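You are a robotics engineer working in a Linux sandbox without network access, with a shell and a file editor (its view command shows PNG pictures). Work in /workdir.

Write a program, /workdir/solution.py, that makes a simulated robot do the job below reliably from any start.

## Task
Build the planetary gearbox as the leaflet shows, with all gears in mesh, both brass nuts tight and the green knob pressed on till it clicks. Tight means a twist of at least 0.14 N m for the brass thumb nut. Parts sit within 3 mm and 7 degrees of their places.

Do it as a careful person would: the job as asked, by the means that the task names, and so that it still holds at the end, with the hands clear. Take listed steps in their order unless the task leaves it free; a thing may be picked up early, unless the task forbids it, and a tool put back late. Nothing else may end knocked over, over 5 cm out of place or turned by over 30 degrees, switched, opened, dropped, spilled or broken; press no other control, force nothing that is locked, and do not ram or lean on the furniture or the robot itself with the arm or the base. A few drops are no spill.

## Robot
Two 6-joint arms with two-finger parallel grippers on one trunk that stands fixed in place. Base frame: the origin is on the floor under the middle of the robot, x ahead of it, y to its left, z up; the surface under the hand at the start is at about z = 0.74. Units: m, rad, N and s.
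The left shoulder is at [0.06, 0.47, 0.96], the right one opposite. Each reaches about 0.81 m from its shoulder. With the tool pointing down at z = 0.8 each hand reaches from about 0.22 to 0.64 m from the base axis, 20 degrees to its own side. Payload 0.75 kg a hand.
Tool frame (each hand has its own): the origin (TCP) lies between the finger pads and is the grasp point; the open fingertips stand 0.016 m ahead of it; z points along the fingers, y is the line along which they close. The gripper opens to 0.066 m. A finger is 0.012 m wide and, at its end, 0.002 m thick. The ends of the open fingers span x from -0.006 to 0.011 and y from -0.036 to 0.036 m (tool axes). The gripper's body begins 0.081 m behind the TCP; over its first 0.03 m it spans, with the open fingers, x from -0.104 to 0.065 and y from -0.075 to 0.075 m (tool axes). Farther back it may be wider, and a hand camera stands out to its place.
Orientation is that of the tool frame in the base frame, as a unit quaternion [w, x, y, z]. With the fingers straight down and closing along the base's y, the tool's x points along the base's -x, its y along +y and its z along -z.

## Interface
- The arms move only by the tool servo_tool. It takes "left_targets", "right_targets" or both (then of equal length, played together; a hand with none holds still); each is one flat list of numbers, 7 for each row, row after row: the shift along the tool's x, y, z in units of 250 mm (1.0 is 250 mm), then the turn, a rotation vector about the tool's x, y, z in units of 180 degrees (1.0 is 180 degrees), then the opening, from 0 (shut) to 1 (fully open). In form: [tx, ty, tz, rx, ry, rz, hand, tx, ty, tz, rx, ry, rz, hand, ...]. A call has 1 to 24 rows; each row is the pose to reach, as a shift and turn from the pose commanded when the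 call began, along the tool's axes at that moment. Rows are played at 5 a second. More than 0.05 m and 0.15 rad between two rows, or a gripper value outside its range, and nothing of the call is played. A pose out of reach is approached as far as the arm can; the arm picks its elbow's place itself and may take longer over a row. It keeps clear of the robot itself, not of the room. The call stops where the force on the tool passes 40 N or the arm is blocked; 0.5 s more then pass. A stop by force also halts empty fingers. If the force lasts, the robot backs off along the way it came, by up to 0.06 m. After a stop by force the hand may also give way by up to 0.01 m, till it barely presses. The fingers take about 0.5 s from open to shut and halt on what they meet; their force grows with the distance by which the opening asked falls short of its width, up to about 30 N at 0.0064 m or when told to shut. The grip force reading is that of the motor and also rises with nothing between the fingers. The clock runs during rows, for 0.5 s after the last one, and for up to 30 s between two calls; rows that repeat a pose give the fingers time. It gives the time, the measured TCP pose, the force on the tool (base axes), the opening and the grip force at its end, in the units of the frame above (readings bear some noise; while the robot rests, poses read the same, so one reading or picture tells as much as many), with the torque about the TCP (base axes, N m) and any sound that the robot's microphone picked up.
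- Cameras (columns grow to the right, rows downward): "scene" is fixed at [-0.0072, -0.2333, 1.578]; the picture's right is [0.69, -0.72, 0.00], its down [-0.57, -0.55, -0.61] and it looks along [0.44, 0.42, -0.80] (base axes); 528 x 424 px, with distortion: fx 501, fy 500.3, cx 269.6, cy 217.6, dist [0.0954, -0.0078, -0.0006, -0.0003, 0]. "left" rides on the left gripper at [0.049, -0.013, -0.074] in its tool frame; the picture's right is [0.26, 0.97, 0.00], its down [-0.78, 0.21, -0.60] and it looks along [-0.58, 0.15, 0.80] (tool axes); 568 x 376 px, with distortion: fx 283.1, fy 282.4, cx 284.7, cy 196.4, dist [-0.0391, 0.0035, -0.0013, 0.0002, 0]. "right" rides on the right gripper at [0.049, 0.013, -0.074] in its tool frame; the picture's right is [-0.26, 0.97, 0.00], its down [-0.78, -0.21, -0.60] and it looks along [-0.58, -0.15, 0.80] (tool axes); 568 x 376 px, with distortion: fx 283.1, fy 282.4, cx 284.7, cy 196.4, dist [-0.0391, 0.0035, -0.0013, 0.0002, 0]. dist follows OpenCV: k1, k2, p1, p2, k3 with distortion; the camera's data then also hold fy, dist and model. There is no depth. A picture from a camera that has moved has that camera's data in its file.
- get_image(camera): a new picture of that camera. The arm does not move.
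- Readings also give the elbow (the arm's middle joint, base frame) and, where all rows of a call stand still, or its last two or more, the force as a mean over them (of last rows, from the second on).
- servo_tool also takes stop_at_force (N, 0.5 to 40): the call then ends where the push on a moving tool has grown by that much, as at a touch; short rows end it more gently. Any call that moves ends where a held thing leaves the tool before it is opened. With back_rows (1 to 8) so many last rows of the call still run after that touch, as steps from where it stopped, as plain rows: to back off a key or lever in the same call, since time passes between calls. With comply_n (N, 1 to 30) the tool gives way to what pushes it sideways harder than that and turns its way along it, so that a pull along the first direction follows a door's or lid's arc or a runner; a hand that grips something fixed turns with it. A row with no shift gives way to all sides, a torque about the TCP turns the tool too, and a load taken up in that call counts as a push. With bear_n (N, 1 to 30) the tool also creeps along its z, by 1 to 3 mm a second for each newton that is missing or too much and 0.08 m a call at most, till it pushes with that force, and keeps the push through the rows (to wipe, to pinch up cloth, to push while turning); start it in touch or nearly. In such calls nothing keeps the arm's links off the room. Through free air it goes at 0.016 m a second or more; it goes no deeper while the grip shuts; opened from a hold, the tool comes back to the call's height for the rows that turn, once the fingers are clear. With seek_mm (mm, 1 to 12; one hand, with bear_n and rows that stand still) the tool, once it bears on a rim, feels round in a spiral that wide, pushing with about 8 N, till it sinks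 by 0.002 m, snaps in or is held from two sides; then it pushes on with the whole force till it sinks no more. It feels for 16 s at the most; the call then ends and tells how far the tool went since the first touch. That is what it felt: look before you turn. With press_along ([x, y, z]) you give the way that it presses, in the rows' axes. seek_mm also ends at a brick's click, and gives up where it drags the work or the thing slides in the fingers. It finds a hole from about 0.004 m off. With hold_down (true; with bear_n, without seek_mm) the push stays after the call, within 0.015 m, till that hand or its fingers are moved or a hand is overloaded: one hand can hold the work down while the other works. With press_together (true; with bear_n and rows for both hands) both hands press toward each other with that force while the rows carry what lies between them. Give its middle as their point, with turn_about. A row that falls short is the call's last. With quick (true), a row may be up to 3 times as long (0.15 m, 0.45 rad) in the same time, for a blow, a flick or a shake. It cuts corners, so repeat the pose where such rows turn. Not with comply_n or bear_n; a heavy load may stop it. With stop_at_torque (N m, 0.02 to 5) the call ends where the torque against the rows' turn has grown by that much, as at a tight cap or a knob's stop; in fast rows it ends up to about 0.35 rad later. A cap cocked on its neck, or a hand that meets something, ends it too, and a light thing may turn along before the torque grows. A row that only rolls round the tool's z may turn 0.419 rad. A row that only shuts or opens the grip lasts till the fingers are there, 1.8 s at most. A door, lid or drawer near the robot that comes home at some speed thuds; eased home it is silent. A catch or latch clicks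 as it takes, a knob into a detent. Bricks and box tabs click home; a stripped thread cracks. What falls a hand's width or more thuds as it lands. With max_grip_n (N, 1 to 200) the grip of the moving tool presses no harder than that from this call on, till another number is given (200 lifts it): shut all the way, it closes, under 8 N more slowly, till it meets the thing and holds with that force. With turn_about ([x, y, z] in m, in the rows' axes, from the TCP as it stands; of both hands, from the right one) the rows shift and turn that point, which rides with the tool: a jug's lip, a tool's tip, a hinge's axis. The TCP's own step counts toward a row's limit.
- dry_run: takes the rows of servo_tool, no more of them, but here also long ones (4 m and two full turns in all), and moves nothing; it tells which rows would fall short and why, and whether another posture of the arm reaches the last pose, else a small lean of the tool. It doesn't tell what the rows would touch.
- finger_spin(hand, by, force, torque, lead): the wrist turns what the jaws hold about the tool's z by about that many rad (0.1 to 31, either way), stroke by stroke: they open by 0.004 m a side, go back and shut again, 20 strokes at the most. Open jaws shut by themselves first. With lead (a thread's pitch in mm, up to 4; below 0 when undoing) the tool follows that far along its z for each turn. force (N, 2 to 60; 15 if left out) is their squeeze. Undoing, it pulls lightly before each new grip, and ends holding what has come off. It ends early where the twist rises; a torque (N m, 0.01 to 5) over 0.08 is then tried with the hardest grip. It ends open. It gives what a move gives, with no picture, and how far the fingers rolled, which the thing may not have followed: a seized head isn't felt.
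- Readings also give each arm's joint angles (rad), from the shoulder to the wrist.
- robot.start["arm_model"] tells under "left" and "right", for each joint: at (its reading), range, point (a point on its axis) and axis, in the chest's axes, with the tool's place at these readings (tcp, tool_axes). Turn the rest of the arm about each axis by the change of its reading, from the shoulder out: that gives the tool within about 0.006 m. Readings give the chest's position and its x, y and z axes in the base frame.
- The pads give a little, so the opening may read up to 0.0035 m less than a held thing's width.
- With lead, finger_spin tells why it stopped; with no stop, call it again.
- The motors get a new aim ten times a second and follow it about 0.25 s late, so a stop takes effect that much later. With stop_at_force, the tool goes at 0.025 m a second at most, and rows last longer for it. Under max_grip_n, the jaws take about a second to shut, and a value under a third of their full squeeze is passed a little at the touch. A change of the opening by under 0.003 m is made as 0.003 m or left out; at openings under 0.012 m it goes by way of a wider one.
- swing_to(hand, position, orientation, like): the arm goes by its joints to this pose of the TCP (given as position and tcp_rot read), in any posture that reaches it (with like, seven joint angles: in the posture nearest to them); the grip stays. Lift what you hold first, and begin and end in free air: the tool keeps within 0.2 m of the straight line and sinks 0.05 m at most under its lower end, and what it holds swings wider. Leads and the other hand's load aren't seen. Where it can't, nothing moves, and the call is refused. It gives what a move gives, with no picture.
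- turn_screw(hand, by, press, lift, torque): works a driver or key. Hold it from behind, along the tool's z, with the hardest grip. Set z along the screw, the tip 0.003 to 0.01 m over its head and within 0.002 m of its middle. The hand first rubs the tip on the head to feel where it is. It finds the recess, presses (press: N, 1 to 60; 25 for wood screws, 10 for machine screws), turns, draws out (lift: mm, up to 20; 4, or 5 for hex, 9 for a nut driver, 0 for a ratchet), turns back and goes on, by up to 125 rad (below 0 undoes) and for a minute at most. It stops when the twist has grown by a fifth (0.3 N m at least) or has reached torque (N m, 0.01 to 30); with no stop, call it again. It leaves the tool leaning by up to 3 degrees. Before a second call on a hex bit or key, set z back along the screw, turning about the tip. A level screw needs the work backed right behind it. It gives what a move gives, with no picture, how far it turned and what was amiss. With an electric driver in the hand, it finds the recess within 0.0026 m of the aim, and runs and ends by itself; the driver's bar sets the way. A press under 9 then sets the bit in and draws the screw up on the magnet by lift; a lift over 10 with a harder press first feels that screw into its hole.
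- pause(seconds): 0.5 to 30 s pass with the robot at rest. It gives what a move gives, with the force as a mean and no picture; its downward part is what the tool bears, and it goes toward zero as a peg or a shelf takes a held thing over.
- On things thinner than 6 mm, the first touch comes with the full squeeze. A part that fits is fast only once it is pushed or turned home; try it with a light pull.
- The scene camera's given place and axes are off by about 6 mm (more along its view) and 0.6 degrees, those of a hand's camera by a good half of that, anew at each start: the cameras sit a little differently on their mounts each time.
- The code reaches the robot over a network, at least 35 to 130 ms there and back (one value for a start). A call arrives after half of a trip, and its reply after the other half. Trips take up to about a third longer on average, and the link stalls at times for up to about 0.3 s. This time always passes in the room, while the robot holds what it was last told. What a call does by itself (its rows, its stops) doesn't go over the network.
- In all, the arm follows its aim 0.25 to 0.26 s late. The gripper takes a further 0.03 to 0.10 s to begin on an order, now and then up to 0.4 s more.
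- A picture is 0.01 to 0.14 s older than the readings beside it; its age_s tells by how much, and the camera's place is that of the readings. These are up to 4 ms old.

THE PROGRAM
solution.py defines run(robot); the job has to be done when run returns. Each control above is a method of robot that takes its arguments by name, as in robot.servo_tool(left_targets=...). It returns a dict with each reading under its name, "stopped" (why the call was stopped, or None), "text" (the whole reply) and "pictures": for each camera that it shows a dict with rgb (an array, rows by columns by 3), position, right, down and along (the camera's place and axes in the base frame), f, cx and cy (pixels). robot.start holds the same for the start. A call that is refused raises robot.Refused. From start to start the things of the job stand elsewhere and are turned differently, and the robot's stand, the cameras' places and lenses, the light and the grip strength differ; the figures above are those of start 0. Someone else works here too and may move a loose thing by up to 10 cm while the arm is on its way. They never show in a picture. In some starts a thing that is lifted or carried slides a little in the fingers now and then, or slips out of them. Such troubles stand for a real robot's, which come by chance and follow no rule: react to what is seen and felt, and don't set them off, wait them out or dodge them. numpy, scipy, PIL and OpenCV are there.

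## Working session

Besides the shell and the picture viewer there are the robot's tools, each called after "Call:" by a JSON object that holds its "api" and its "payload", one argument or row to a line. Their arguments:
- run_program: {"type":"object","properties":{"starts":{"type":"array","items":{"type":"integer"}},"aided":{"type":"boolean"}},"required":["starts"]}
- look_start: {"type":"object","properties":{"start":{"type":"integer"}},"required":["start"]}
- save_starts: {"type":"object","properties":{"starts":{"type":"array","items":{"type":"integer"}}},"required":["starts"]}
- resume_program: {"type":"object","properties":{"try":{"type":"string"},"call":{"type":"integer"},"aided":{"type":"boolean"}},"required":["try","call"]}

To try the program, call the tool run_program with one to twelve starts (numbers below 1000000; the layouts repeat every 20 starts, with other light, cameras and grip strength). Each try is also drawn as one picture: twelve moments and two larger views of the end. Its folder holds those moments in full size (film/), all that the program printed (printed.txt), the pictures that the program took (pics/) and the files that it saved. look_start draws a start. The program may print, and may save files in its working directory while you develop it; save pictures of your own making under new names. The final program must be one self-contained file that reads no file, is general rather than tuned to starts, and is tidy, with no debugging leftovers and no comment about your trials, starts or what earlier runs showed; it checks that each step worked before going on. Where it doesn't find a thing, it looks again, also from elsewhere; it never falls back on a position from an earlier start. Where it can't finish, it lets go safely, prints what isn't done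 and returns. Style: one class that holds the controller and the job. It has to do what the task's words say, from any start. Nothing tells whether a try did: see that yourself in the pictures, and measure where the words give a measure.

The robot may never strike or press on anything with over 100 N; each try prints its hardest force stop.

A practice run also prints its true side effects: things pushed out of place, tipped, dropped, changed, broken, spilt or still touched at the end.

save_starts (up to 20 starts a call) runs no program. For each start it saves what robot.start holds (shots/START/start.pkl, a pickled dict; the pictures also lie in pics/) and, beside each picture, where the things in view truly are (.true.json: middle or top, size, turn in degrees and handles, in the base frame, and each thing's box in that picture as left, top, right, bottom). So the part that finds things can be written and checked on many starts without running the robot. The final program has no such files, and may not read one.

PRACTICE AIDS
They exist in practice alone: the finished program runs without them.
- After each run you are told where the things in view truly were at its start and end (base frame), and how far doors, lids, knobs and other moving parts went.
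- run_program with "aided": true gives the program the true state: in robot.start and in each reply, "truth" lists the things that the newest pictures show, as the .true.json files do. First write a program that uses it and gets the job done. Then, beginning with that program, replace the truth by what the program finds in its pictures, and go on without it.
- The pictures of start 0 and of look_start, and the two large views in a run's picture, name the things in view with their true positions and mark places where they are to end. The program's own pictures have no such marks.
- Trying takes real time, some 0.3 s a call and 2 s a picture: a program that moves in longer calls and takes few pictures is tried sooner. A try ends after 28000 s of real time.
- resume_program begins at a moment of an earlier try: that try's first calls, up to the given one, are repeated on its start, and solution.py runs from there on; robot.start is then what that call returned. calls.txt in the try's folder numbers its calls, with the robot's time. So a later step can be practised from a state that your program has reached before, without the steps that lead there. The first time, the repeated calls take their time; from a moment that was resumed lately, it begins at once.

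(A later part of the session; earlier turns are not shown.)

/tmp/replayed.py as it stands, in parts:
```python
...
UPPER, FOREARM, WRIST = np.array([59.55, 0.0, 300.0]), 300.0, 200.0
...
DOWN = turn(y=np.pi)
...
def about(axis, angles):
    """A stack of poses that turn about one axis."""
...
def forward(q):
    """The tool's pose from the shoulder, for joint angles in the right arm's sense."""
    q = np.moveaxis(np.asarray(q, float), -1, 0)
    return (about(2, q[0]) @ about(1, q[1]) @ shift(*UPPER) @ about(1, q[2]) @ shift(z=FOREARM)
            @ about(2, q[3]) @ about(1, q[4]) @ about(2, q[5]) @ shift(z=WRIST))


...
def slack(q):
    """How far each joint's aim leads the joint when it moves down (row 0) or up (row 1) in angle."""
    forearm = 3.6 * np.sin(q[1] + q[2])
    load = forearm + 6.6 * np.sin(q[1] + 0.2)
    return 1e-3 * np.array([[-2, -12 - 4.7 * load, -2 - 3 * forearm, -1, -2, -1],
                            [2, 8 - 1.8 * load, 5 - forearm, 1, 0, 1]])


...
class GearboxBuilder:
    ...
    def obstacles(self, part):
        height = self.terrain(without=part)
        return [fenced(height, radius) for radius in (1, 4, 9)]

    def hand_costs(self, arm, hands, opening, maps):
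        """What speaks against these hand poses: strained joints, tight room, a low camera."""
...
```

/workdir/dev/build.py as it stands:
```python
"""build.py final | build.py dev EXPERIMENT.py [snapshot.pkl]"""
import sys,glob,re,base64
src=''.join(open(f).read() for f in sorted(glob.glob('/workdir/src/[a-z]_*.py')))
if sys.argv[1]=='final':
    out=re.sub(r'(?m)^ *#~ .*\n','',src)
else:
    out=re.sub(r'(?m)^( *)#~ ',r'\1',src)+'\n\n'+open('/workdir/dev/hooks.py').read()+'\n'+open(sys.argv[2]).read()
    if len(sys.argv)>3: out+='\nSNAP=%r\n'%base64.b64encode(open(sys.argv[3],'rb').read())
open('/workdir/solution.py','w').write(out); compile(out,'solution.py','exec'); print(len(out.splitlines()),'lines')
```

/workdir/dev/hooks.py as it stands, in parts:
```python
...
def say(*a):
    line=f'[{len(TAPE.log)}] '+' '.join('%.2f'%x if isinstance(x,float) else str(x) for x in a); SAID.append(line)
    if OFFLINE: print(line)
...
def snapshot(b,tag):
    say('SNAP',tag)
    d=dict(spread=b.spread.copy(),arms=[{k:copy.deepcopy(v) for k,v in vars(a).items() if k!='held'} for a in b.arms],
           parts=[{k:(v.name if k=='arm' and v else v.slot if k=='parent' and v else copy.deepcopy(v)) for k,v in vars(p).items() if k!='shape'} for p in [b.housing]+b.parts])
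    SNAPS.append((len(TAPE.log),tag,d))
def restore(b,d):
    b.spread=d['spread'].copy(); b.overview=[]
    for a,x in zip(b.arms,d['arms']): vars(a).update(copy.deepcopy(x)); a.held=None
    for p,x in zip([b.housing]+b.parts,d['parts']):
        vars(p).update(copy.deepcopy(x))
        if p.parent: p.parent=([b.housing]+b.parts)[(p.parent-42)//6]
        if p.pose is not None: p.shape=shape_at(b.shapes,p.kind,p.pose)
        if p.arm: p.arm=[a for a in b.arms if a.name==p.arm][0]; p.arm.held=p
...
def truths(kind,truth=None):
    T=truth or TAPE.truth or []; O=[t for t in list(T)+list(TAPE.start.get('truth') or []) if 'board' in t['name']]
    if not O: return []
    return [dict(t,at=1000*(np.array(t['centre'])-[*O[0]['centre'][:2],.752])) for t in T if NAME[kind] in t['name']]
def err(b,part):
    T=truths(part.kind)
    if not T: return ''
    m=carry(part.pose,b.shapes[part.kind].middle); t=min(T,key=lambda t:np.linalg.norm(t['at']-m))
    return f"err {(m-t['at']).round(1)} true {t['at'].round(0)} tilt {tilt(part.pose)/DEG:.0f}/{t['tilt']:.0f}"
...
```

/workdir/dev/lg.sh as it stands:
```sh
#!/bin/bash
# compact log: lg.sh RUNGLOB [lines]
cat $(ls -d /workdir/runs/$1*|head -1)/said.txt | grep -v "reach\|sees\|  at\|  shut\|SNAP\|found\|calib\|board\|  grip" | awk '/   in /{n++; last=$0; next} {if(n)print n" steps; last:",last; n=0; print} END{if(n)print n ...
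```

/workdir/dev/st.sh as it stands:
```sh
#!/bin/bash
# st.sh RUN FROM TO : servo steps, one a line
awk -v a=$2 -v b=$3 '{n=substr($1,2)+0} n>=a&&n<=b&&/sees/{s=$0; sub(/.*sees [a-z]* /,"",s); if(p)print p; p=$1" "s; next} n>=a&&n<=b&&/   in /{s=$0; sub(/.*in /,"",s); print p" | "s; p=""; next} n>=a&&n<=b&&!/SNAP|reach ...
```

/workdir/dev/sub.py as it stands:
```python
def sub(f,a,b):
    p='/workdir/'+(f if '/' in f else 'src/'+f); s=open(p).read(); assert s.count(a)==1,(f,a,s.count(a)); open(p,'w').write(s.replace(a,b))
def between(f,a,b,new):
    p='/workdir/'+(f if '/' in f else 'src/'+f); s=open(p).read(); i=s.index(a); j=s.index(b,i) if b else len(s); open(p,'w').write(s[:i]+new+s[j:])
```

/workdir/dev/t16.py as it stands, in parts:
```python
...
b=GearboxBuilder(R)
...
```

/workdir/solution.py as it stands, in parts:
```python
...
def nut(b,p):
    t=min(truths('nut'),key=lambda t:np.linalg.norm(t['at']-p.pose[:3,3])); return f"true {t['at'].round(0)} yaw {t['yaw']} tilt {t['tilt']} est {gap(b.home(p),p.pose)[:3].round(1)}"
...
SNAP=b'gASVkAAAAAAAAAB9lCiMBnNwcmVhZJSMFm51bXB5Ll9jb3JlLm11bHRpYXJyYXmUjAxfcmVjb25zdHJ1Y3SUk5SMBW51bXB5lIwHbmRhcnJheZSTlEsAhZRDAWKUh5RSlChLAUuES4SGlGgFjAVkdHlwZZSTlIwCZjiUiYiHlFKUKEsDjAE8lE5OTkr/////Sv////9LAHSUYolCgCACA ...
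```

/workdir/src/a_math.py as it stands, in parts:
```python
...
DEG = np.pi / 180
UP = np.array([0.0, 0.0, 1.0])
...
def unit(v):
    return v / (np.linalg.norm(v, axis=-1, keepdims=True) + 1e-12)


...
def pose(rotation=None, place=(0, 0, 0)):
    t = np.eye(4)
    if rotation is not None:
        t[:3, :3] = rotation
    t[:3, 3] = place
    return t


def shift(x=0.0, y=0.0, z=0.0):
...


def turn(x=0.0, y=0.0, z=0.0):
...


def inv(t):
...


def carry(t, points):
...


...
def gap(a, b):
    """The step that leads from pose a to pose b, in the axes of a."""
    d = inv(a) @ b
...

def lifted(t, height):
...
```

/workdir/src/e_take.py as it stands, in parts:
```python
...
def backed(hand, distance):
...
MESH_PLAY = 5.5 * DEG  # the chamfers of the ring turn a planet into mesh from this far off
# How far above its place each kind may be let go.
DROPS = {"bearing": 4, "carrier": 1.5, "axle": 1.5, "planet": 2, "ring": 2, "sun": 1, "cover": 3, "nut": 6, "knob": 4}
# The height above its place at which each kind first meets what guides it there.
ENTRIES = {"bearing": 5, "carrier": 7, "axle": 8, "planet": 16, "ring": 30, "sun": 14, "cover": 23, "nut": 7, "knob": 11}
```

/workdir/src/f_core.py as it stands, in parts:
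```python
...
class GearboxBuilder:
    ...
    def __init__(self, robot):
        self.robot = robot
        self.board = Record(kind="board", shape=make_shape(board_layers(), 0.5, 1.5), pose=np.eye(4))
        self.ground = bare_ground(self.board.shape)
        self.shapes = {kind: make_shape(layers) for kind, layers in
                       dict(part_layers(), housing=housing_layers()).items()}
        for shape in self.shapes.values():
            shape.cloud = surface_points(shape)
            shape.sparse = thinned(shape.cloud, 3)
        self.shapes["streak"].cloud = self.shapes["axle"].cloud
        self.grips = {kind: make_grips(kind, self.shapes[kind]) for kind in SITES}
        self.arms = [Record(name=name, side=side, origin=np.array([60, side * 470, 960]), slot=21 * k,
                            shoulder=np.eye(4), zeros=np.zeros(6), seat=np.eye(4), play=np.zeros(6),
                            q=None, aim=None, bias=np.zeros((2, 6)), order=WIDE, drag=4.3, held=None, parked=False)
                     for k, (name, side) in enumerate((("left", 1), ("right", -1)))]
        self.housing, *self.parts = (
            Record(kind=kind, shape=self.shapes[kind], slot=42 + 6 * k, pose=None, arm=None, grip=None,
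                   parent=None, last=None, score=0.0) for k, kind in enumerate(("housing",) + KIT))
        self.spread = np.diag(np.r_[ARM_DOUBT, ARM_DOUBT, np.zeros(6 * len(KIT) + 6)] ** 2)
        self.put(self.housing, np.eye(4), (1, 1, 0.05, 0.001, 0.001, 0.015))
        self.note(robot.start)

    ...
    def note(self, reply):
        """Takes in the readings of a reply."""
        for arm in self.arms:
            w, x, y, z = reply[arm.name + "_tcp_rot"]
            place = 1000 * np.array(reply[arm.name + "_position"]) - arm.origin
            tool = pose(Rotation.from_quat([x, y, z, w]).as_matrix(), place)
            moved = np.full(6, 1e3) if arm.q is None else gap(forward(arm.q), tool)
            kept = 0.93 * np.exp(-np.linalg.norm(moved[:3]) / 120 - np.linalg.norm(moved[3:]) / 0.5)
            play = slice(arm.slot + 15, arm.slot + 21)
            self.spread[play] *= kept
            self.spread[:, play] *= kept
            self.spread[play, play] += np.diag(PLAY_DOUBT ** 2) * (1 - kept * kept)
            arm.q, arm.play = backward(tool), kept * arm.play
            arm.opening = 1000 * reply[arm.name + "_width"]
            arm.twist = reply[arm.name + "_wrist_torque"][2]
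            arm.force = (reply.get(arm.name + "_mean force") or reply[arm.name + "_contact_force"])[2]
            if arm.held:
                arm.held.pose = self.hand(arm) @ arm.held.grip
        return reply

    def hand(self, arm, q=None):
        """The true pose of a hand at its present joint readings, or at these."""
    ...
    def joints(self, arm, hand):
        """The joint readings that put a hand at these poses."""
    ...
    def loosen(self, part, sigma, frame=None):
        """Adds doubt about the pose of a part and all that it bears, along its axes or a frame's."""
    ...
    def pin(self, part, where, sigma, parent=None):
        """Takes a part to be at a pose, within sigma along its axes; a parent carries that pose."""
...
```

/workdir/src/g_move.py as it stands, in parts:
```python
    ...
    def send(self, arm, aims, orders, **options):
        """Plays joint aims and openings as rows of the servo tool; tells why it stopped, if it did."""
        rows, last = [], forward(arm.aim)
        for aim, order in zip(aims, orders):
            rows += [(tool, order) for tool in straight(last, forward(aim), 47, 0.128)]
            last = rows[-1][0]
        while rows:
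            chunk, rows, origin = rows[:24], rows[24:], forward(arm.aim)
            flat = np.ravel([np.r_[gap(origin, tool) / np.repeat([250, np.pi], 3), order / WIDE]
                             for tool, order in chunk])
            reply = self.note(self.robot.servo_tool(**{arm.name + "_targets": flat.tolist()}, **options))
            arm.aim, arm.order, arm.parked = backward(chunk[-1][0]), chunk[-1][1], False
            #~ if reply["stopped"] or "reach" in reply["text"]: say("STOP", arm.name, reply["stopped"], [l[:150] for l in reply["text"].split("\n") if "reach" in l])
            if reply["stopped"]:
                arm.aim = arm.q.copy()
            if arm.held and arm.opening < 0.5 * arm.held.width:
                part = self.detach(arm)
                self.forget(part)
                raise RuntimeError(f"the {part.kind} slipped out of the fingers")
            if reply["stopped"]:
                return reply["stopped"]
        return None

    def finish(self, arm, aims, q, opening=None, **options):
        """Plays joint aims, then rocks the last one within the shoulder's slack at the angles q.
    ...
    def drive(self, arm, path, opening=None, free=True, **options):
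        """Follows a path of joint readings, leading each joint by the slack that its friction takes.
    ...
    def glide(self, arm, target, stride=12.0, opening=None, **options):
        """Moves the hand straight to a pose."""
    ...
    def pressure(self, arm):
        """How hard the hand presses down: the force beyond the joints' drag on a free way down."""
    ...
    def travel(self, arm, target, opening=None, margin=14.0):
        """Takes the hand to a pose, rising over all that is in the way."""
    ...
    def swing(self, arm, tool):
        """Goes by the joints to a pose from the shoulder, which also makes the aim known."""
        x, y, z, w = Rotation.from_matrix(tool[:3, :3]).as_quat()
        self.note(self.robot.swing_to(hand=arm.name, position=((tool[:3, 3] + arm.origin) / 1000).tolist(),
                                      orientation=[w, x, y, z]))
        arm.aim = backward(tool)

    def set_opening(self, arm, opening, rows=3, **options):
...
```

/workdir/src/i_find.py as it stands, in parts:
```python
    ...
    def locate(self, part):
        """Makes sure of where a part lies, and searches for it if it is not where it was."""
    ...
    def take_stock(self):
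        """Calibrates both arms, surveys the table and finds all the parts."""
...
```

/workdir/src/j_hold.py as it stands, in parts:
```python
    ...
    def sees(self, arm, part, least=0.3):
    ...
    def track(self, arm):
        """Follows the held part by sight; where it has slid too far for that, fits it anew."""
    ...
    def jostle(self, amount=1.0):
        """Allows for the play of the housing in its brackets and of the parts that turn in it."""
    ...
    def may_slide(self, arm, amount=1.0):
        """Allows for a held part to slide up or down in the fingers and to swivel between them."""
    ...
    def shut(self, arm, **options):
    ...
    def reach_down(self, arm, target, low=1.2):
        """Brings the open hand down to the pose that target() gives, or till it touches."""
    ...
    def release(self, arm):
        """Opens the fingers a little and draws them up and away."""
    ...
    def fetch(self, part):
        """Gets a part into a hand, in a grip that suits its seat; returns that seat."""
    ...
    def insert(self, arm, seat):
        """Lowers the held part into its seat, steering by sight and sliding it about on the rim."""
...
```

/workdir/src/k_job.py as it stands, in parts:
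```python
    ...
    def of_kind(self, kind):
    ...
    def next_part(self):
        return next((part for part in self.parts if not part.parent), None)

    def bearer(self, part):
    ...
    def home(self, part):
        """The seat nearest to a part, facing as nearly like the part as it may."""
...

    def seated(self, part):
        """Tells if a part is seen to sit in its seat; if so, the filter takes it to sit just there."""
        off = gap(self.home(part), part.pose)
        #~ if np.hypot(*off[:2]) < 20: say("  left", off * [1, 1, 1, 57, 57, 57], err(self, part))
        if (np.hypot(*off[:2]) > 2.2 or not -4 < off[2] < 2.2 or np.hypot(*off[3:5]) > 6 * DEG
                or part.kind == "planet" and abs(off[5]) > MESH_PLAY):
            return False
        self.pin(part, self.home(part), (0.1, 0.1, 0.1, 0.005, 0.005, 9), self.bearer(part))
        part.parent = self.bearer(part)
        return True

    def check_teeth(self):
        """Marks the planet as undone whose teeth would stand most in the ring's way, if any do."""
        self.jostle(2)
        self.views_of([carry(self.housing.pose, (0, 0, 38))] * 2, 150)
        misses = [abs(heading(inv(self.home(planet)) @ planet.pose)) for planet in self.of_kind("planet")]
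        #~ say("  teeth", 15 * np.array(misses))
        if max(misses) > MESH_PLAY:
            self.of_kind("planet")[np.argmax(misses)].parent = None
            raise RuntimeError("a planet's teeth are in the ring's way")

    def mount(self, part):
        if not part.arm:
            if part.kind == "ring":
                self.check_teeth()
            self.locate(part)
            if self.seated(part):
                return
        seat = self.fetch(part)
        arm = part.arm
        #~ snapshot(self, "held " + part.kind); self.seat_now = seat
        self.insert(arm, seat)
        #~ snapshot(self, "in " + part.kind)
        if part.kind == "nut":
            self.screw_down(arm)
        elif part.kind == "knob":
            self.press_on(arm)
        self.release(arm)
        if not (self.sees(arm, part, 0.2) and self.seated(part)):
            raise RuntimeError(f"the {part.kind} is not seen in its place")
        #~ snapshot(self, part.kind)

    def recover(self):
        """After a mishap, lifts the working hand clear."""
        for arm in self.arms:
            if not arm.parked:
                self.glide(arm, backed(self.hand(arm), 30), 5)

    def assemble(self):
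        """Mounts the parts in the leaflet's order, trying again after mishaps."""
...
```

```bash
cd /workdir; cat > src/j_nuts.py <<'EOF'

    # ------------------------------------------------------------ screwing and pressing

    def easy_run(self, arm, hands, maps, least_bend):
        """The longest unbroken run of these hand poses that an arm can follow with ease."""
        q = self.joints(arm, hands)
        smooth = np.r_[True, np.abs(np.diff(q, axis=0)).max(1) < 0.3]
        easy = (self.hand_costs(arm, hands, NUT_GAP, maps) < 2.4) & smooth & (q[:, 2] > least_bend)
        ends = np.flatnonzero(np.r_[True, ~easy, True])
        k = np.diff(ends).argmax()
        return hands[ends[k]:ends[k + 1] - 1]

    def stroke_round(self, nut):
        """The arm with the longest clockwise stroke round a nut, and its hand poses about the origin.

        A leaning hand needs the whole arm to move, which goes smoothly only with the elbow well bent.
        """
        centre, maps, strokes = shift(*self.home(nut)[:3, 3]), self.obstacles(nut), []
        for arm in self.arms:
            for lean in np.r_[0, 15:46:5, -45:-14:5] * DEG:
                #~ if FORCE_LEAN and abs(lean / DEG) < FORCE_LEAN: continue
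                hands = (shift(z=6.5 + 4 * abs(np.sin(lean))) @ about(2, -np.arange(110) * NOTCH)
                         @ DOWN @ turn(y=lean) @ shift(z=2))
                run = inv(centre) @ self.easy_run(arm, centre @ hands, maps, 0.8 if lean else 0)[:46]
                strokes.append((len(run) - 6 * abs(lean), arm, run))
        return max(strokes, key=lambda stroke: stroke[0])[1:]

    def straddle(self, arm, nut, hand):
        """Sets the open fingers round a nut, unless they stand there already; hand is from the nut."""
        def target():
            return shift(*nut.pose[:3, 3]) @ hand

        self.jostle()
        off = gap(target(), self.hand(arm))
        if np.linalg.norm(off[:3]) > 6 or np.linalg.norm(off[3:]) > 0.1:
            self.glide(arm, backed(self.hand(arm), 22), 5)
            self.travel(arm, backed(target(), 22), NUT_GAP)
        if not self.sees(arm, nut, 0.2):
            raise RuntimeError("the nut is not on its stud")
        off = self.hand(arm)[:3, 3] - target()[:3, 3]
        if np.hypot(*off[:2]) > 1.8 or not -1.5 < off[2] < 2.2:
            self.reach_down(arm, target)

    def stroke(self, arm, nut, sweep, torque):
        """Grips a nut, turns it, lets go and turns back; tells how far it went and if the torque stopped it."""
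        self.shut(arm)
        if abs(arm.opening - 19.4) > 2:
            self.set_opening(arm, NUT_GAP)
            raise RuntimeError("the fingers did not close on the nut")
        centre, start = carry(nut.pose, (0, 0, 8)), self.hand(arm)
        to_wrist = unit(carry(arm.shoulder @ forward(arm.q + arm.zeros), (0, 0, -WRIST)) - centre)
        axis = to_wrist if to_wrist[2] > np.cos(3 * DEG) else UP
        hands = np.array([shift(*centre) @ turn(*-angle * axis) @ shift(*-centre) @ start
                          for angle in np.arange(0, sweep + 0.01, NOTCH)])
        stopped = self.drive(arm, self.joints(arm, hands[1:]), free=False, stop_at_torque=torque)
        k = np.argmin([np.linalg.norm(gap(hand, self.hand(arm))[3:]) for hand in hands])
        off = self.hand(arm)[:3, 3] - hands[k, :3, 3]
        #~ say("  stroke", k * 6, (stopped or "")[-90:-45], arm.opening, "twist", arm.twist, off.round(1), gap(self.home(nut), nut.pose)[:3].round(1), nut_truth(self, nut))
        self.set_opening(arm, NUT_GAP, 2)
        if np.hypot(*off[:2]) < 3:
            self.drive(arm, self.joints(arm, hands[k::-1]))
        return k * NOTCH, "torque" in (stopped or "")

    def screw_down(self, nut):
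        """Runs a nut down its stud, and tightens it till fresh grips meet the full twist twice."""
        arm, hands = self.stroke_round(nut)
        #~ say("== screw", arm.name, len(hands) * 6 - 6, lean(hands[0]))
        self.travel(arm, backed(shift(*nut.pose[:3, 3]) @ hands[0], 22), NUT_GAP)
        turned, snug, firm, stalls = 0.0, False, 0, 0
        while firm < 2 and stalls < 6:
            if turned > 12 * 2 * np.pi:
                raise RuntimeError("the nut does not come tight")
            if snug:
                self.straddle(arm, nut, hands[max(0, len(hands) // 2 - 3) if len(hands) < 30 else 0])
                angle, stopped = self.stroke(arm, nut, 6 * NOTCH, TIGHT)
                firm, snug = firm + stopped, stopped
            else:
                self.straddle(arm, nut, hands[0])
                angle, snug = self.stroke(arm, nut, (len(hands) - 1) * NOTCH, SNUG)
                stalls, firm = (stalls + 1, firm) if snug and angle < 5 * NOTCH else (0, 0)
            turned += angle + 0.1
            height = gap(self.home(nut), nut.pose)[2]
            nut.pose = lifted(nut.pose, -np.clip(height, 0, PITCH * angle / (2 * np.pi)))
            self.loosen(nut, (0, 0, 0.1 + 0.05 * angle, 0, 0, 0))
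        self.glide(arm, backed(self.hand(arm), 30), 5)
EOF
cat >> src/e_take.py <<'EOF'
# Turning a nut: the fingers' opening, the step of a stroke, the thread's pitch, and two torques in N m.
NUT_GAP, NOTCH, PITCH, SNUG, TIGHT = 30.0, 6 * DEG, 1.0, 0.09, 0.16
EOF
cat >> dev/hooks.py <<'EOF'
FORCE_LEAN=0
def nut_truth(b,p):
    T=truths(p.kind)
    if not T: return ''
    t=min(T,key=lambda t:np.linalg.norm(t['at']-p.pose[:3,3])); return f"true {t['at'].round(0)} yaw {t['yaw']} tilt {t['tilt']}"
EOF
cat dev/sub.py; PYTHONPATH=dev:$PYTHONPATH python - <<'EOF'
from sub import *
sub('src/g_move.py','''            if reply["stopped"]:
                arm.aim = arm.q.copy()
''','''            if reply["stopped"]:
                arm.aim = arm.q.copy()
                if "force" in reply["stopped"]:  # the robot has given way by an unknown amount
                    self.swing(arm, forward(arm.q + (slack(arm.q) + arm.bias).mean(0)))
''')
sub('src/g_move.py','''                                      orientation=[w, x, y, z]))''','''                                      orientation=[w, x, y, z], like=arm.posture))''')
sub('src/f_core.py','''            arm.opening = 1000 * reply[arm.name + "_width"]
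''','''            arm.opening, arm.posture = 1000 * reply[arm.name + "_width"], reply[arm.name + "_joint angles"]
''')
EOF
cat > dev/e_nut.py <<'EOF'
def experiment(b):
    p=b.next_part(); arm=p.arm
    b.release(arm); b.sees(arm,p)
    b.pin(p,b.home(p),(.15,.15,9,.005,.005,9),b.housing); p.parent=b.housing
    b.screw_down(p); b.sees(arm,p); say(nut_truth(b,p))
    arm=[a for a in b.arms if not a.parked][0]
    for k in range(2):
        h=b.hand(arm); t=TAPE.log[-2][2].get('time_s'); b.swing(arm,forward(arm.q+(slack(arm.q)+arm.bias).mean(0))); say('swing',gap(h,b.hand(arm)),TAPE.log[-1][2]['time_s'],t)
EOF
python dev/snap.py 025_start105 "in nut"; python dev/build.py dev dev/e_nut.py /tmp/snap.pkl
```

```text
def sub(f,a,b):
    p='/workdir/'+(f if '/' in f else 'src/'+f); s=open(p).read(); assert s.count(a)==1,(f,a,s.count(a)); open(p,'w').write(s.replace(a,b))
def between(f,a,b,new):
    p='/workdir/'+(f if '/' in f else 'src/'+f); s=open(p).read(); i=s.index(a); j=s.index(b,i) if b else len(s); open(p,'w').write(s[:i]+new+s[j:])
025_start105 call 694
2070 lines
```

Call:
{"api": "resume_program", "payload": {
  "try": "025_start105",
  "call": 694,
  "aided": true
}}

```text
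start 105: the program ran to its end; ended at 1490 s after 142 calls; force stops 0; side effects: none; picture: runs/030_start105/film.png
truly, at the start (base frame, m): black ball bearing middle [0.55, 0.358, 0.756], turned -19.0 degrees; teal planet carrier middle [0.473, 0.386, 0.76], turned 11.0 degrees; steel planet axle middle [0.529, 0.312, 0.764], turned -135.0 degrees; orange planet gear middle [0.468, 0.193, 0.759], turned 90.0 degrees; steel planet axle middle [0.48, 0.244, 0.764], turned 34.0 degrees; orange planet gear middle [0.495, -0.105, 0.759], turned -90.0 degrees; steel planet axle middle [0.395, 0.139, 0.752], turned -123.0 degrees; orange planet gear middle [0.495, -0.16, 0.759], turned -90.0 degrees; grey ring gear middle [0.632, 0.265, 0.759], turned 177.0 degrees; yellow sun gear middle [0.412, -0.235, 0.775], turned 13.0 degrees; white gearbox cover middle [0.617, -0.134, 0.758], turned 151.0 degrees; brass thumb nut middle [0.361, 0.033, 0.746], turned -164.0 degrees; brass thumb nut middle [0.432, -0.115, 0.758], turned -90.0 degrees; green drive knob middle [0.423, -0.172, 0.759], turned 173.0 degrees; black gearbox housing middle [0.53, 0.07, 0.779], turned -90.0 degrees; gearbox kit board middle [0.53, 0.07, 0.75], turned -90.0 degrees
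truly, at the end (base frame, m): black ball bearing middle [0.53, 0.071, 0.762], turned 21.0 degrees; teal planet carrier middle [0.535, 0.065, 0.767], turned -137.0 degrees; steel planet axle middle [0.501, 0.064, 0.78], turned 75.0 degrees; orange planet gear middle [0.54, 0.099, 0.783], turned -40.0 degrees; steel planet axle middle [0.539, 0.099, 0.78], turned 104.0 degrees; orange planet gear middle [0.551, 0.048, 0.783], turned -10.0 degrees; orange planet gear middle [0.501, 0.064, 0.783], turned -160.0 degrees; grey ring gear middle [0.53, 0.07, 0.783], turned 90.0 degrees; yellow sun gear middle [0.53, 0.07, 0.792], turned 169.0 degrees; white gearbox cover middle [0.53, 0.07, 0.796], turned 90.0 degrees; brass thumb nut middle [0.53, 0.132, 0.805], turned -178.0 degrees; brass thumb nut middle [0.432, -0.115, 0.758], turned -90.0 degrees; green drive knob middle [0.423, -0.172, 0.759], turned 173.0 degrees; black gearbox housing middle [0.53, 0.07, 0.779], turned -90.0 degrees; gearbox kit board middle [0.53, 0.07, 0.75], turned -90.0 degrees; leaflet middle [0.823, 0.044, 0.873], turned -90.0 degrees
calls 142 cpu 8
```

```bash
cd /workdir; grep -v "reach\|sees\|STOP" runs/030*/said.txt | tr -s ' ' | cut -c1-230 | head -50
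```

```text
[4] == screw left 270 -0.00
[18] stroke 270 19.20 twist 0.03 [-1. 0.2 -1.1] [0.1 0.3 5.7] true [ 0. 62. 59.] yaw -62.0 tilt 0
[31] stroke 270 19.20 twist 0.04 [-0.5 0.4 -0.9] [0.1 0.3 5.4] true [ 0. 62. 58.] yaw 30.0 tilt 0
[40] stroke 270 19.20 twist 0.08 [-0.2 -0.2 -1.1] [0.1 0.4 4.7] true [ 0. 62. 57.] yaw 121.0 tilt 0
[49] stroke 270 19.20 twist -0.03 [-0.1 0.4 -0.7] [0.1 0.4 3.8] true [ 0. 62. 56.] yaw -148.0 tilt 0
[58] stroke 270 19.20 twist 0.11 [-0.1 0.2 -0.9] [0.1 0.4 3. ] true [ 0. 62. 56.] yaw -58.0 tilt 0
[67] stroke 270 19.20 twist 0.03 [-0.3 -0.2 -1.1] [0.1 0.4 2.4] true [ 0. 62. 55.] yaw 33.0 tilt 0
[83] stroke 270 19.20 twist 0.03 [ 0. 0. -1.1] [0.1 0.4 1.6] true [ 0. 62. 54.] yaw 124.0 tilt 0
[105] stroke 270 19.20 twist 0.05 [-0.3 -0.2 -0.8] [0.1 0.4 0.7] true [ 0. 62. 53.] yaw -145.0 tilt 0
[117] stroke 24 eft hand): the torque grew by the amount aske 19.20 twist -0.14 [ 0.2 -0. -0.4] [ 0.1 0.4 -0.2] true [ 0. 62. 53.] yaw -166.0 tilt 0
[127] stroke 12 eft hand): the torque grew by the amount aske 19.60 twist -0.20 [ 0.2 -0.3 -0.2] [ 0.1 0.4 -0.1] true [ 0. 62. 53.] yaw -177.0 tilt 0
[136] stroke 0 eft hand): the torque grew by the amount aske 19.20 twist -0.21 [-0.3 0.4 -0. ] [ 0.1 0.4 -0.1] true [ 0. 62. 53.] yaw -178.0 tilt 0
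[140] true [ 0. 62. 53.] yaw -178.0 tilt 0
[141] swing [-1.91 0.37 3. -0. -0.01 0.01] 1489.00 1487.40
[142] swing [-0.46 0.02 2.16 0. -0. 0.01] 1489.80 None
```

```bash
cd /workdir; PYTHONPATH=dev:$PYTHONPATH python - <<'EOF'
from sub import *
between('src/j_nuts.py','    def screw_down(self, nut):',None,'''    def screw_down(self, nut):
        """Runs a nut down its stud and pulls it up, till a fresh grip proves it tight."""
        arm, hands = self.stroke_round(nut)
        #~ say("== screw", arm.name, len(hands) * 6 - 6, lean(hands[0]))
        self.travel(arm, backed(shift(*nut.pose[:3, 3]) @ hands[0], 22), NUT_GAP)
        turned, stage, stalls = 0.0, 0, 0
        while stage < len(TORQUES):
            if turned > 12 * 2 * np.pi or stalls > 5:
                raise RuntimeError("the nut does not come tight")
            notches = 6 if stage else len(hands) - 1
            self.straddle(arm, nut, hands[0 if len(hands) > 30 else max(0, len(hands) - 1 - notches) // 2])
            angle, stopped = self.stroke(arm, nut, notches * NOTCH, TORQUES[stage])
            height = gap(self.home(nut), nut.pose)[2]
            nut.pose = lifted(nut.pose, -np.clip(height, 0, PITCH * angle / (2 * np.pi)))
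            self.loosen(nut, (0, 0, 0.1 + 0.05 * angle, 0, 0, 0))
            turned += angle + 0.1
            stalls += stage == 2 and not stopped
            stage = stage + 1 if stopped and height < 2.5 or stage == 1 else 0
        self.glide(arm, backed(self.hand(arm), 30), 5)

    def press_on(self, arm):
        """Presses the held knob down ever harder till it clicks; tells if it did."""
        start, self.sounds = arm.q.copy(), ""
        for _ in range(14):
            arm.fine = arm.fine + np.where(np.arange(6) == 1, 0.009, 0.8 * (start - arm.q))
            self.finish(arm, [arm.fine], arm.q)
            #~ self.may_slide(arm); self.track(arm); say("  press", self.pressure(arm), 1e3 * (arm.q - start), 1e3 * (arm.aim - arm.q), gap(self.home(arm.held), arm.held.pose) * [1, 1, 1, 57, 57, 57], self.sounds)
            if "click" in self.sounds or self.pressure(arm) > 30:
                break
        return "click" in self.sounds
''')
sub('src/e_take.py','''# Turning a nut: the fingers' opening, the step of a stroke, the thread's pitch, and two torques in N m.
NUT_GAP, NOTCH, PITCH, SNUG, TIGHT = 30.0, 6 * DEG, 1.0, 0.09, 0.16
''','''# Turning a nut: the fingers' opening, the step of a stroke and the thread's pitch.
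NUT_GAP, NOTCH, PITCH = 30.0, 6 * DEG, 1.0
TORQUES = (0.09, 0.2, 0.15)  # N m, at which to stop running it down, pulling it up and proving it
''')
sub('src/f_core.py','''        for arm in self.arms:
            w, x, y, z = reply[arm.name + "_tcp_rot"]''','''        self.sounds += "".join(line for line in reply["text"].split("\\n") if "sound" in line or "click" in line)
        for arm in self.arms:
            w, x, y, z = reply[arm.name + "_tcp_rot"]''')
sub('src/f_core.py','''        self.note(robot.start)''','''        self.sounds = ""
        self.note(robot.start)''')
sub('src/f_core.py','parent=None, last=None, score=0.0)','parent=None, done=False, last=None, score=0.0)')
sub('src/k_job.py','if not part.parent), None)','if not part.done), None)')
between('src/k_job.py','    def seated(self, part):','    def check_teeth','''    def seated(self, part):
        """Tells if a part is seen to sit in its seat; if so, the filter takes it to sit just there.

        A nut or the knob counts as seated while it still stands proud on its stud or shaft.
        """
        off, proud = gap(self.home(part), part.pose), PROUD.get(part.kind, 0)
        #~ if np.hypot(*off[:2]) < 20: say("  left", off * [1, 1, 1, 57, 57, 57], err(self, part))
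        if (np.hypot(*off[:2]) > 2.2 or not -4 < off[2] < 2.2 + proud or np.hypot(*off[3:5]) > (6 + proud) * DEG
                or part.kind == "planet" and abs(off[5]) > MESH_PLAY):
            return False
        self.pin(part, self.home(part), (0.1, 0.1, 9 if proud else 0.1, 0.005, 0.005, 9), self.bearer(part))
        part.parent = self.bearer(part)
        return True

''')
sub('src/k_job.py','''            self.of_kind("planet")[np.argmax(misses)].parent = None
''','''            planet = self.of_kind("planet")[np.argmax(misses)]
            planet.parent, planet.done = None, False
''')
between('src/k_job.py','    def mount(self, part):','    def recover','''    def mount(self, part):
        if not part.arm:
            if part.kind == "ring":
                self.check_teeth()
            self.locate(part)
        if part.arm or not self.seated(part):
            seat = self.fetch(part)
            arm = part.arm
            #~ snapshot(self, "held " + part.kind); self.seat_now = seat
            self.insert(arm, seat)
            #~ snapshot(self, "in " + part.kind)
            if part.kind == "knob":
                self.press_on(arm)
            self.release(arm)
            if not (self.sees(arm, part, 0.2) and self.seated(part)):
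                raise RuntimeError(f"the {part.kind} is not seen in its place")
        if part.kind == "nut":
            #~ snapshot(self, "on nut")
            self.screw_down(part)
        part.done = True
        #~ snapshot(self, part.kind)

''')
sub('src/e_take.py','"cover": 3, "nut": 6, "knob": 4}','"cover": 3, "nut": 6.3, "knob": 4}\nPROUD = {"nut": 6, "knob": 6}  # how high these may stand before they are turned or pressed home')
sub('src/e_take.py','"nut": 7, "knob": 11}','"nut": 7.8, "knob": 11}')
sub('dev/hooks.py',"        if p.pose is not None: p.shape","        if 'done' not in x: p.done=bool(p.parent)\n        if p.pose is not None: p.shape")
sub('dev/hooks.py',"vars(a).update(copy.deepcopy(x)); a.held=None","vars(a).update(copy.deepcopy(x)); a.held=None")
EOF
cat > dev/e_all.py <<'EOF'
def experiment(b):
    if not SNAP: b.take_stock(); snapshot(b,'found')
    b.assemble()
EOF
python dev/snap.py 025_start105 "cover"; python dev/build.py dev dev/e_all.py /tmp/snap.pkl; dev/st.sh 025_start100 740 860 | cut -c1-150 | awk 'NR%3==0' | head -30
```

```text
025_start105 call 630
2083 lines
[745] 0.50 106 [0.1 0.1 0.3] [-1. -61. 59.] 4/0 | [-0.14 0.34] 5.81 0.01 3.71 F 5.09 8
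[751] 0.48 111 [-0. 0.1 0.4] [-1. -61. 59.] 4/0 | [0. 0.33] 5.83 0.01 3.66 F 6.89 11
[757] 0.47 105 [0.5 0.4 0.1] [-2. -64. 65.] 2/1 | [0.91 2.81] 11.51 0.01 2.35 F -2.98 0
[763] 0.51 108 [-0. -0.1 0.4] [0. -62. 59.] 3/0 | [-0.15 0.65] 5.84 0.01 2.89 F 0.32 0
[769] 0.49 101 [0.2 -0.5 0.4] [0. -62. 59.] 4/0 | [-0.04 0.79] 5.86 0.01 3.64 F 3.49 2
[775] 0.49 101 [0.5 -0.8 0.5] [0. -62. 59.] 4/0 | [-0.05 0.91] 5.99 0.01 3.75 F 9.09 5
[781] 0.51 102 [0.4 -0.8 0.7] [0. -62. 59.] 4/0 | [-0.08 0.8] 6.14 0.01 3.46 F 1.85 8
[787] 0.49 101 [0.5 -0.7 0.7] [0. -62. 59.] 3/0 | [-0.2 0.71] 6.15 0.01 3.38 F 7.96 11
[793] 0.44 107 [0.6 -1.4 0.7] [-1. -61. 61.] 1/1 | [-0.09 0.92] 8.18 0.00 1.36 F -3.17 0
[799] 0.45 103 [0.5 -0.6 -0.1] [-1. -61. 61.] 2/1 | [-0.2 0.84] 7.33 0.00 2.02 F -3.91 0
[805] 0.46 103 [0.4 -0.4 0.6] [-1. -61. 59.] 3/0 | [-0.1 0.55] 6.06 0.01 2.57 F -0.13 0
[811] 0.45 104 [0.7 -0.2 0.6] [-1. -61. 59.] 3/0 | [-0.22 0.8] 6.06 0.01 3.20 F 7.19 3
[817] 0.45 104 [-0.2 -0.1 0.6] [0. -61. 59.] 4/0 | [-0.19 0.84] 6.05 0.01 3.60 F 6.23 1
[823] 0.46 108 [-0.2 -0. 0.6] [0. -61. 59.] 4/0 | [-0.08 0.81] 6.02 0.01 3.72 F 7.55 4
[829] 0.43 106 [-0.2 -0.1 0.7] [0. -61. 59.] 4/0 | [-0.01 0.8] 6.13 0.01 3.60 F 2.36 7
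[835] 0.42 107 [-0.2 1. 0.7] [0. -62. 59.] 3/0 | [-0.01 0.74] 6.16 0.01 3.29 F 4.93 1
[841] 0.41 102 [-0.2 1. 0.5] [0. -62. 59.] 3/0 | [-0.07 0.63] 6.00 0.01 2.94 F 9.41 4
[847] 0.40 98 [-0.2 1.1 0.4] [0. -62. 59.] 3/0 | [-0.09 0.61] 5.89 0.01 3.21 F 5.40 7
[851] Traceback (most recent call last):
```

Call:
{"api": "resume_program", "payload": {
  "try": "025_start105",
  "call": 630,
  "aided": true
}}

```text
start 105: the program ran to its end; ended at 5679 s after 1910 calls; force stops 0; side effects: none; picture: runs/031_start105/film.png
truly, at the start (base frame, m): black ball bearing middle [0.55, 0.358, 0.756], turned -19.0 degrees; teal planet carrier middle [0.473, 0.386, 0.76], turned 11.0 degrees; steel planet axle middle [0.529, 0.312, 0.764], turned -135.0 degrees; orange planet gear middle [0.468, 0.193, 0.759], turned 90.0 degrees; steel planet axle middle [0.48, 0.244, 0.764], turned 34.0 degrees; orange planet gear middle [0.495, -0.105, 0.759], turned -90.0 degrees; steel planet axle middle [0.395, 0.139, 0.752], turned -123.0 degrees; orange planet gear middle [0.495, -0.16, 0.759], turned -90.0 degrees; grey ring gear middle [0.632, 0.265, 0.759], turned 177.0 degrees; yellow sun gear middle [0.412, -0.235, 0.775], turned 13.0 degrees; white gearbox cover middle [0.617, -0.134, 0.758], turned 151.0 degrees; brass thumb nut middle [0.361, 0.033, 0.746], turned -164.0 degrees; brass thumb nut middle [0.432, -0.115, 0.758], turned -90.0 degrees; green drive knob middle [0.423, -0.172, 0.759], turned 173.0 degrees; black gearbox housing middle [0.53, 0.07, 0.779], turned -90.0 degrees; gearbox kit board middle [0.53, 0.07, 0.75], turned -90.0 degrees
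truly, at the end (base frame, m): teal planet carrier middle [0.535, 0.064, 0.767], turned -137.0 degrees; steel planet axle middle [0.501, 0.062, 0.78], turned 75.0 degrees; orange planet gear middle [0.539, 0.098, 0.783], turned -43.0 degrees; orange planet gear middle [0.551, 0.047, 0.783], turned -12.0 degrees; steel planet axle middle [0.551, 0.047, 0.78], turned 171.0 degrees; orange planet gear middle [0.502, 0.063, 0.783], turned -161.0 degrees; grey ring gear middle [0.53, 0.069, 0.783], turned 89.0 degrees; yellow sun gear middle [0.53, 0.069, 0.792], turned 173.0 degrees; white gearbox cover middle [0.53, 0.069, 0.796], turned 89.0 degrees; brass thumb nut middle [0.531, 0.131, 0.805], turned -173.0 degrees; brass thumb nut middle [0.529, 0.007, 0.805], turned 117.0 degrees; green drive knob middle [0.422, -0.172, 0.759], turned 173.0 degrees; black gearbox housing middle [0.53, 0.069, 0.779], turned -91.0 degrees; gearbox kit board middle [0.53, 0.069, 0.75], turned -90.0 degrees; leaflet middle [0.823, 0.044, 0.873], turned -90.0 degrees
Trying again: the nut does not come tight.
Trying again: the nut does not come tight.
Trying again: the nut does not come tight.
Trying again: the nut does not come tight.
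^^^^^^
  File "solution.py", line 1871, in screw_down
    raise RuntimeError("the nut does not come tight")
RuntimeError: the nut does not come tight

calls 1910 cpu 204
```

```bash
cd /workdir; sed -i 's/cut -c1-130/cut -c1-170/' dev/lg.sh; dev/lg.sh 031 90 | grep -v STOP
```

```text
[1400] stroke 78 19.20 twist 0.00 [0.4 0.3 0.1] [ 0. 0. -0.1] true [ -1. -63. 53.] yaw 122.0 tilt 0
[1405] stroke 78 19.20 twist 0.27 [ 0.6 -0.1 -0.1] [ 0. 0. -0.] true [ -1. -62. 53.] yaw 122.0 tilt 0
[1415] stroke 78 19.20 twist 0.29 [ 0.5 1.1 -0.2] [ 0. 0. -0.] true [ -1. -62. 53.] yaw 122.0 tilt 0
[1420] stroke 78 19.20 twist 0.28 [0.5 0.7 0.1] [ 0. 0. -0.1] true [ -1. -62. 53.] yaw 122.0 tilt 0
[1425] stroke 78 19.20 twist 0.28 [ 0.1 0.5 -0. ] [ 0. 0. -0.1] true [ -1. -62. 53.] yaw 122.0 tilt 0
[1430] stroke 78 19.20 twist 0.30 [ 0.8 1.6 -0.4] [ 0. 0. -0.1] true [ -1. -62. 53.] yaw 121.0 tilt 0
[1435] stroke 78 19.20 twist 0.04 [-0.1 -0.1 0.1] [ 0. 0. -0.1] true [ -1. -61. 53.] yaw 121.0 tilt 0
[1445] stroke 78 19.20 twist 0.31 [ 0.7 0.8 -0.1] [ 0. 0. -0.1] true [ -1. -62. 53.] yaw 121.0 tilt 0
[1450] stroke 78 19.20 twist 0.17 [ 0.4 0.1 -0.2] [ 0. 0. -0.1] true [ -1. -62. 53.] yaw 121.0 tilt 0
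[1455] stroke 78 19.20 twist 0.26 [ 0.5 0.3 -0.3] [ 0. 0. -0.1] true [ -1. -62. 53.] yaw 121.0 tilt 0
[1457] TROUBLE the nut does not come tight
[1464] inspect nut [0.5 0.5 0.54 0.16] err [ 0.8 -0.4 0.2] true [ -1. -62. 53.] tilt 7/0
[1464] left [ 0.91 0.29 -0.53 1.36 -6.43 0. ] err [ 0.8 -0.4 0.2] true [ -1. -62. 53.] tilt 7/0
[1464] == screw left 78 -35.00
[1474] stroke 78 19.20 twist 0.26 [-0.3 -0.2 -0.3] [ 0.1 0.1 -0.4] true [ -1. -62. 53.] yaw 121.0 tilt 0
[1484] stroke 78 19.20 twist 0.25 [ 0.2 1.4 -0.9] [ 0.1 0.1 -0.3] true [ -1. -62. 53.] yaw 121.0 tilt 0
[1492] stroke 78 19.20 twist 0.28 [ 0.3 0.6 -0.4] [ 0.1 0.1 -0.3] true [ -1. -62. 53.] yaw 121.0 tilt 0
[1497] stroke 78 19.20 twist 0.22 [ 0.4 -0.7 0.2] [ 0.1 0.1 -0.3] true [ -1. -61. 53.] yaw 121.0 tilt 0
[1505] stroke 78 19.20 twist -0.09 [-0.2 1. -0.4] [ 0.1 0.1 -0.2] true [ -1. -61. 53.] yaw 120.0 tilt 0
[1517] stroke 78 19.20 twist -0.04 [ 0.5 -0.8 -0.1] [ 0.1 0.1 -0.3] true [ -1. -61. 53.] yaw 120.0 tilt 0
[1522] stroke 78 19.20 twist 0.26 [ 0.7 1.4 -0.2] [ 0.1 0.1 -0.3] true [ -1. -62. 53.] yaw 120.0 tilt 0
[1527] stroke 78 19.20 twist 0.38 [-0.2 2. -0.5] [ 0.1 0.1 -0.2] true [ -1. -61. 53.] yaw 120.0 tilt 0
[1532] stroke 78 19.20 twist 0.30 [ 0.3 1. -0.1] [ 0.1 0.1 -0.2] true [ -1. -62. 53.] yaw 120.0 tilt 0
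[1537] stroke 78 19.20 twist 0.30 [ 0.2 2.2 -0.4] [ 0.1 0. -0.2] true [ -1. -62. 53.] yaw 120.0 tilt 0
[1542] stroke 78 19.20 twist 0.29 [ 0.5 0.5 -0.3] [ 0.1 0. -0.2] true [ -1. -61. 53.] yaw 120.0 tilt 0
[1560] stroke 78 19.20 twist 0.36 [ 0.2 2. -0.7] [ 0.1 0. -0.2] true [ -1. -61. 53.] yaw 120.0 tilt 0
[1565] stroke 78 19.20 twist 0.27 [ 0.1 1.7 -0.7] [ 0.1 0. -0.2] true [ -1. -61. 53.] yaw 120.0 tilt 0
[1570] stroke 78 19.20 twist 0.32 [ 0.3 0.8 -0.1] [ 0.1 0. -0.2] true [ -1. -62. 53.] yaw 120.0 tilt 0
[1575] stroke 78 19.20 twist 0.34 [ 0.7 0.8 -0.3] [ 0.1 0. -0.2] true [ -1. -62. 53.] yaw 120.0 tilt 0
[1580] stroke 78 19.20 twist 0.29 [ 0.3 0.7 -0.4] [ 0.1 0. -0.2] true [ -1. -62. 53.] yaw 120.0 tilt 0
[1585] stroke 78 19.20 twist 0.24 [ 0.2 0.3 -0.3] [ 0.1 0. -0.2] true [ -1. -62. 53.] yaw 120.0 tilt 0
[1596] stroke 78 19.20 twist -0.12 [-0. 0.9 0.2] [ 0.1 0. -0.2] true [ -1. -61. 53.] yaw 120.0 tilt 0
[1601] stroke 78 eft hand): the torque grew by the amount aske 19.20 twist 0.22 [ 0.5 0.6 -0.1] [ 0.1 0. -0.1] true [ -1. -61. 54.] yaw 120.0 tilt 0
[1612] stroke 36 19.20 twist 0.02 [-0.2 0.6 -0.1] [ 0.1 0. -0.2] true [ -1. -61. 53.] yaw 120.0 tilt 0
[1625] stroke 36 19.20 twist 0.00 [-0.4 0.8 -0.3] [ 0.1 0. -0.3] true [ -1. -61. 53.] yaw 120.0 tilt 0
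[1637] stroke 78 19.20 twist 0.25 [0.4 0.5 0.1] [ 0.1 0. -0.3] true [ -1. -62. 54.] yaw 119.0 tilt 0
[1642] stroke 78 19.20 twist 0.28 [ 0.3 0.5 -0.5] [ 0.1 0. -0.3] true [ -1. -62. 53.] yaw 119.0 tilt 0
[1650] stroke 78 19.20 twist 0.25 [ 0.2 1.6 -0.8] [ 0.1 0. -0.3] true [ -1. -62. 53.] yaw 119.0 tilt 0
[1655] stroke 78 19.20 twist 0.27 [ 0.2 0.9 -0.4] [ 0.1 0. -0.2] true [ -1. -62. 53.] yaw 119.0 tilt 0
[1664] stroke 78 19.20 twist 0.13 [ 0.5 1.5 -0.5] [ 0.1 0. -0.2] true [ -1. -62. 53.] yaw 119.0 tilt 0
[1669] stroke 78 19.20 twist 0.30 [0.6 0. 0.2] [ 0.1 0. -0.1] true [ -1. -62. 53.] yaw 119.0 tilt 0
[1678] stroke 78 19.20 twist 0.23 [ 0.4 0.6 -0.2] [ 0.1 0. -0.2] true [ -1. -62. 53.] yaw 119.0 tilt 0
[1683] stroke 78 19.20 twist 0.25 [ 0.3 0.1 -0.2] [ 0.1 0. -0.2] true [ -1. -62. 53.] yaw 119.0 tilt 0
[1688] stroke 78 19.20 twist 0.26 [ 0.6 0.3 -0.1] [ 0.1 0. -0.2] true [ -1. -62. 53.] yaw 119.0 tilt 0
[1693] stroke 78 eft hand): the torque grew by the amount aske 19.20 twist 0.22 [ 0.3 1.1 -0.1] [ 0.1 0. -0.2] true [ -1. -62. 53.] yaw 119.0 tilt 0
[1708] stroke 36 19.20 twist 0.14 [-1. 1.9 0.2] [ 0.1 0. -0.2] true [ -1. -62. 53.] yaw 119.0 tilt 0
[1716] stroke 36 19.20 twist -0.01 [-0.3 1. -0.1] [ 0.1 0. -0.3] true [ -1. -62. 53.] yaw 119.0 tilt 0
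[1727] stroke 78 19.20 twist 0.34 [ 0.1 0.6 -0.7] [ 0.1 0. -0.3] true [ -1. -62. 53.] yaw 119.0 tilt 0
[1732] stroke 78 19.20 twist 0.36 [ 0.3 0.4 -0.2] [ 0.1 0. -0.3] true [ -1. -62. 53.] yaw 118.0 tilt 0
[1741] stroke 78 19.20 twist 0.25 [-0. 1.4 -0.1] [ 0.1 0. -0.3] true [ -1. -62. 53.] yaw 118.0 tilt 0
[1755] stroke 78 19.20 twist 0.29 [0.3 0.6 0. ] [ 0.1 0. -0.3] true [ -1. -62. 53.] yaw 118.0 tilt 0
[1760] stroke 78 19.20 twist 0.20 [ 0.3 -0.2 -0.1] [ 0.1 0. -0.2] true [ -1. -62. 53.] yaw 118.0 tilt 0
[1765] stroke 78 19.20 twist 0.36 [0.6 1.9 0.3] [ 0.1 0. -0.2] true [ -1. -62. 53.] yaw 118.0 tilt 0
[1770] stroke 78 19.20 twist 0.33 [0.2 0.9 0.1] [ 0.1 0. -0.2] true [ -1. -62. 53.] yaw 118.0 tilt 0
[1775] stroke 78 19.20 twist 0.34 [0.4 0.7 0. ] [ 0.1 0. -0.1] true [ -1. -62. 53.] yaw 118.0 tilt 0
[1786] stroke 78 19.20 twist 0.05 [ 0.2 0.7 -0.2] [ 0.1 0. -0.2] true [ -1. -62. 53.] yaw 118.0 tilt 0
[1799] stroke 78 19.20 twist 0.35 [ 0.2 1.1 -0.2] [ 0.1 0. -0.2] true [ -1. -62. 53.] yaw 118.0 tilt 0
[1823] stroke 78 19.20 twist 0.24 [0.7 1. 0.1] [ 0.1 0. -0.2] true [ -1. -62. 53.] yaw 118.0 tilt 0
[1832] stroke 78 19.20 twist 0.34 [0.3 1.1 0.1] [ 0.1 0. -0.2] true [ -1. -62. 53.] yaw 118.0 tilt 0
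[1837] stroke 78 19.20 twist 0.25 [ 0.1 1.1 -0.2] [ 0.1 0. -0.1] true [ -1. -62. 53.] yaw 118.0 tilt 0
[1842] stroke 78 19.20 twist 0.25 [0.3 1.2 0.1] [ 0.1 0. -0.2] true [ -1. -62. 53.] yaw 118.0 tilt 0
[1847] stroke 78 19.20 twist 0.30 [ 0.7 -0.1 0.3] [ 0.1 0. -0.3] true [ -1. -62. 53.] yaw 118.0 tilt 0
[1852] stroke 78 19.20 twist 0.05 [0.6 0.6 0.5] [ 0.1 0. -0.2] true [ -1. -62. 54.] yaw 118.0 tilt 0
[1860] stroke 78 19.20 twist 0.35 [-0.1 1.1 -0. ] [ 0.1 0. -0.2] true [ -1. -62. 53.] yaw 118.0 tilt 0
[1875] stroke 78 eft hand): the torque grew by the amount aske 19.20 twist 0.17 [ 0.3 0.6 -0.3] [ 0.1 0. -0.3] true [ -1. -62. 53.] yaw 118.0 tilt 0
[1886] stroke 36 19.20 twist 0.12 [0.1 0.2 0. ] [ 0.1 0. -0.4] true [ -1. -62. 53.] yaw 118.0 tilt 0
[1891] stroke 36 19.20 twist 0.18 [-0.1 0.7 -0.1] [ 0.1 0. -0.4] true [ -1. -62. 53.] yaw 118.0 tilt 0
[1903] stroke 78 19.20 twist 0.32 [ 0.1 0.7 -0.1] [ 0.1 0. -0.4] true [ -1. -62. 53.] yaw 117.0 tilt 0
[1908] stroke 78 19.20 twist 0.30 [ 0. 1.7 -0.1] [ 0.1 0. -0.3] true [ -1. -62. 53.] yaw 117.0 tilt 0
[1910] TROUBLE the nut does not come tight
[1910] Traceback (most recent call last):
 File "solution.py", line 2045, in run
 experiment(B)
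 ~~~~~~~~~~^^^
 File "solution.py", line 2081, in experiment
 b.assemble()
 ~~~~~~~~~~^^
 File "solution.py", line 1996, in assemble
 self.mount(self.next_part())
 ~~~~~~~~~~^^^^^^^^^^^^^^^^^^
 File "solution.py", line 1981, in mount
 self.screw_down(part)
 ~~~~~~~~~~~~~~~^^^^^^
 File "solution.py", line 1871, in screw_down
 raise RuntimeError("the nut does not come tight")
RuntimeError: the nut does not come tight
```

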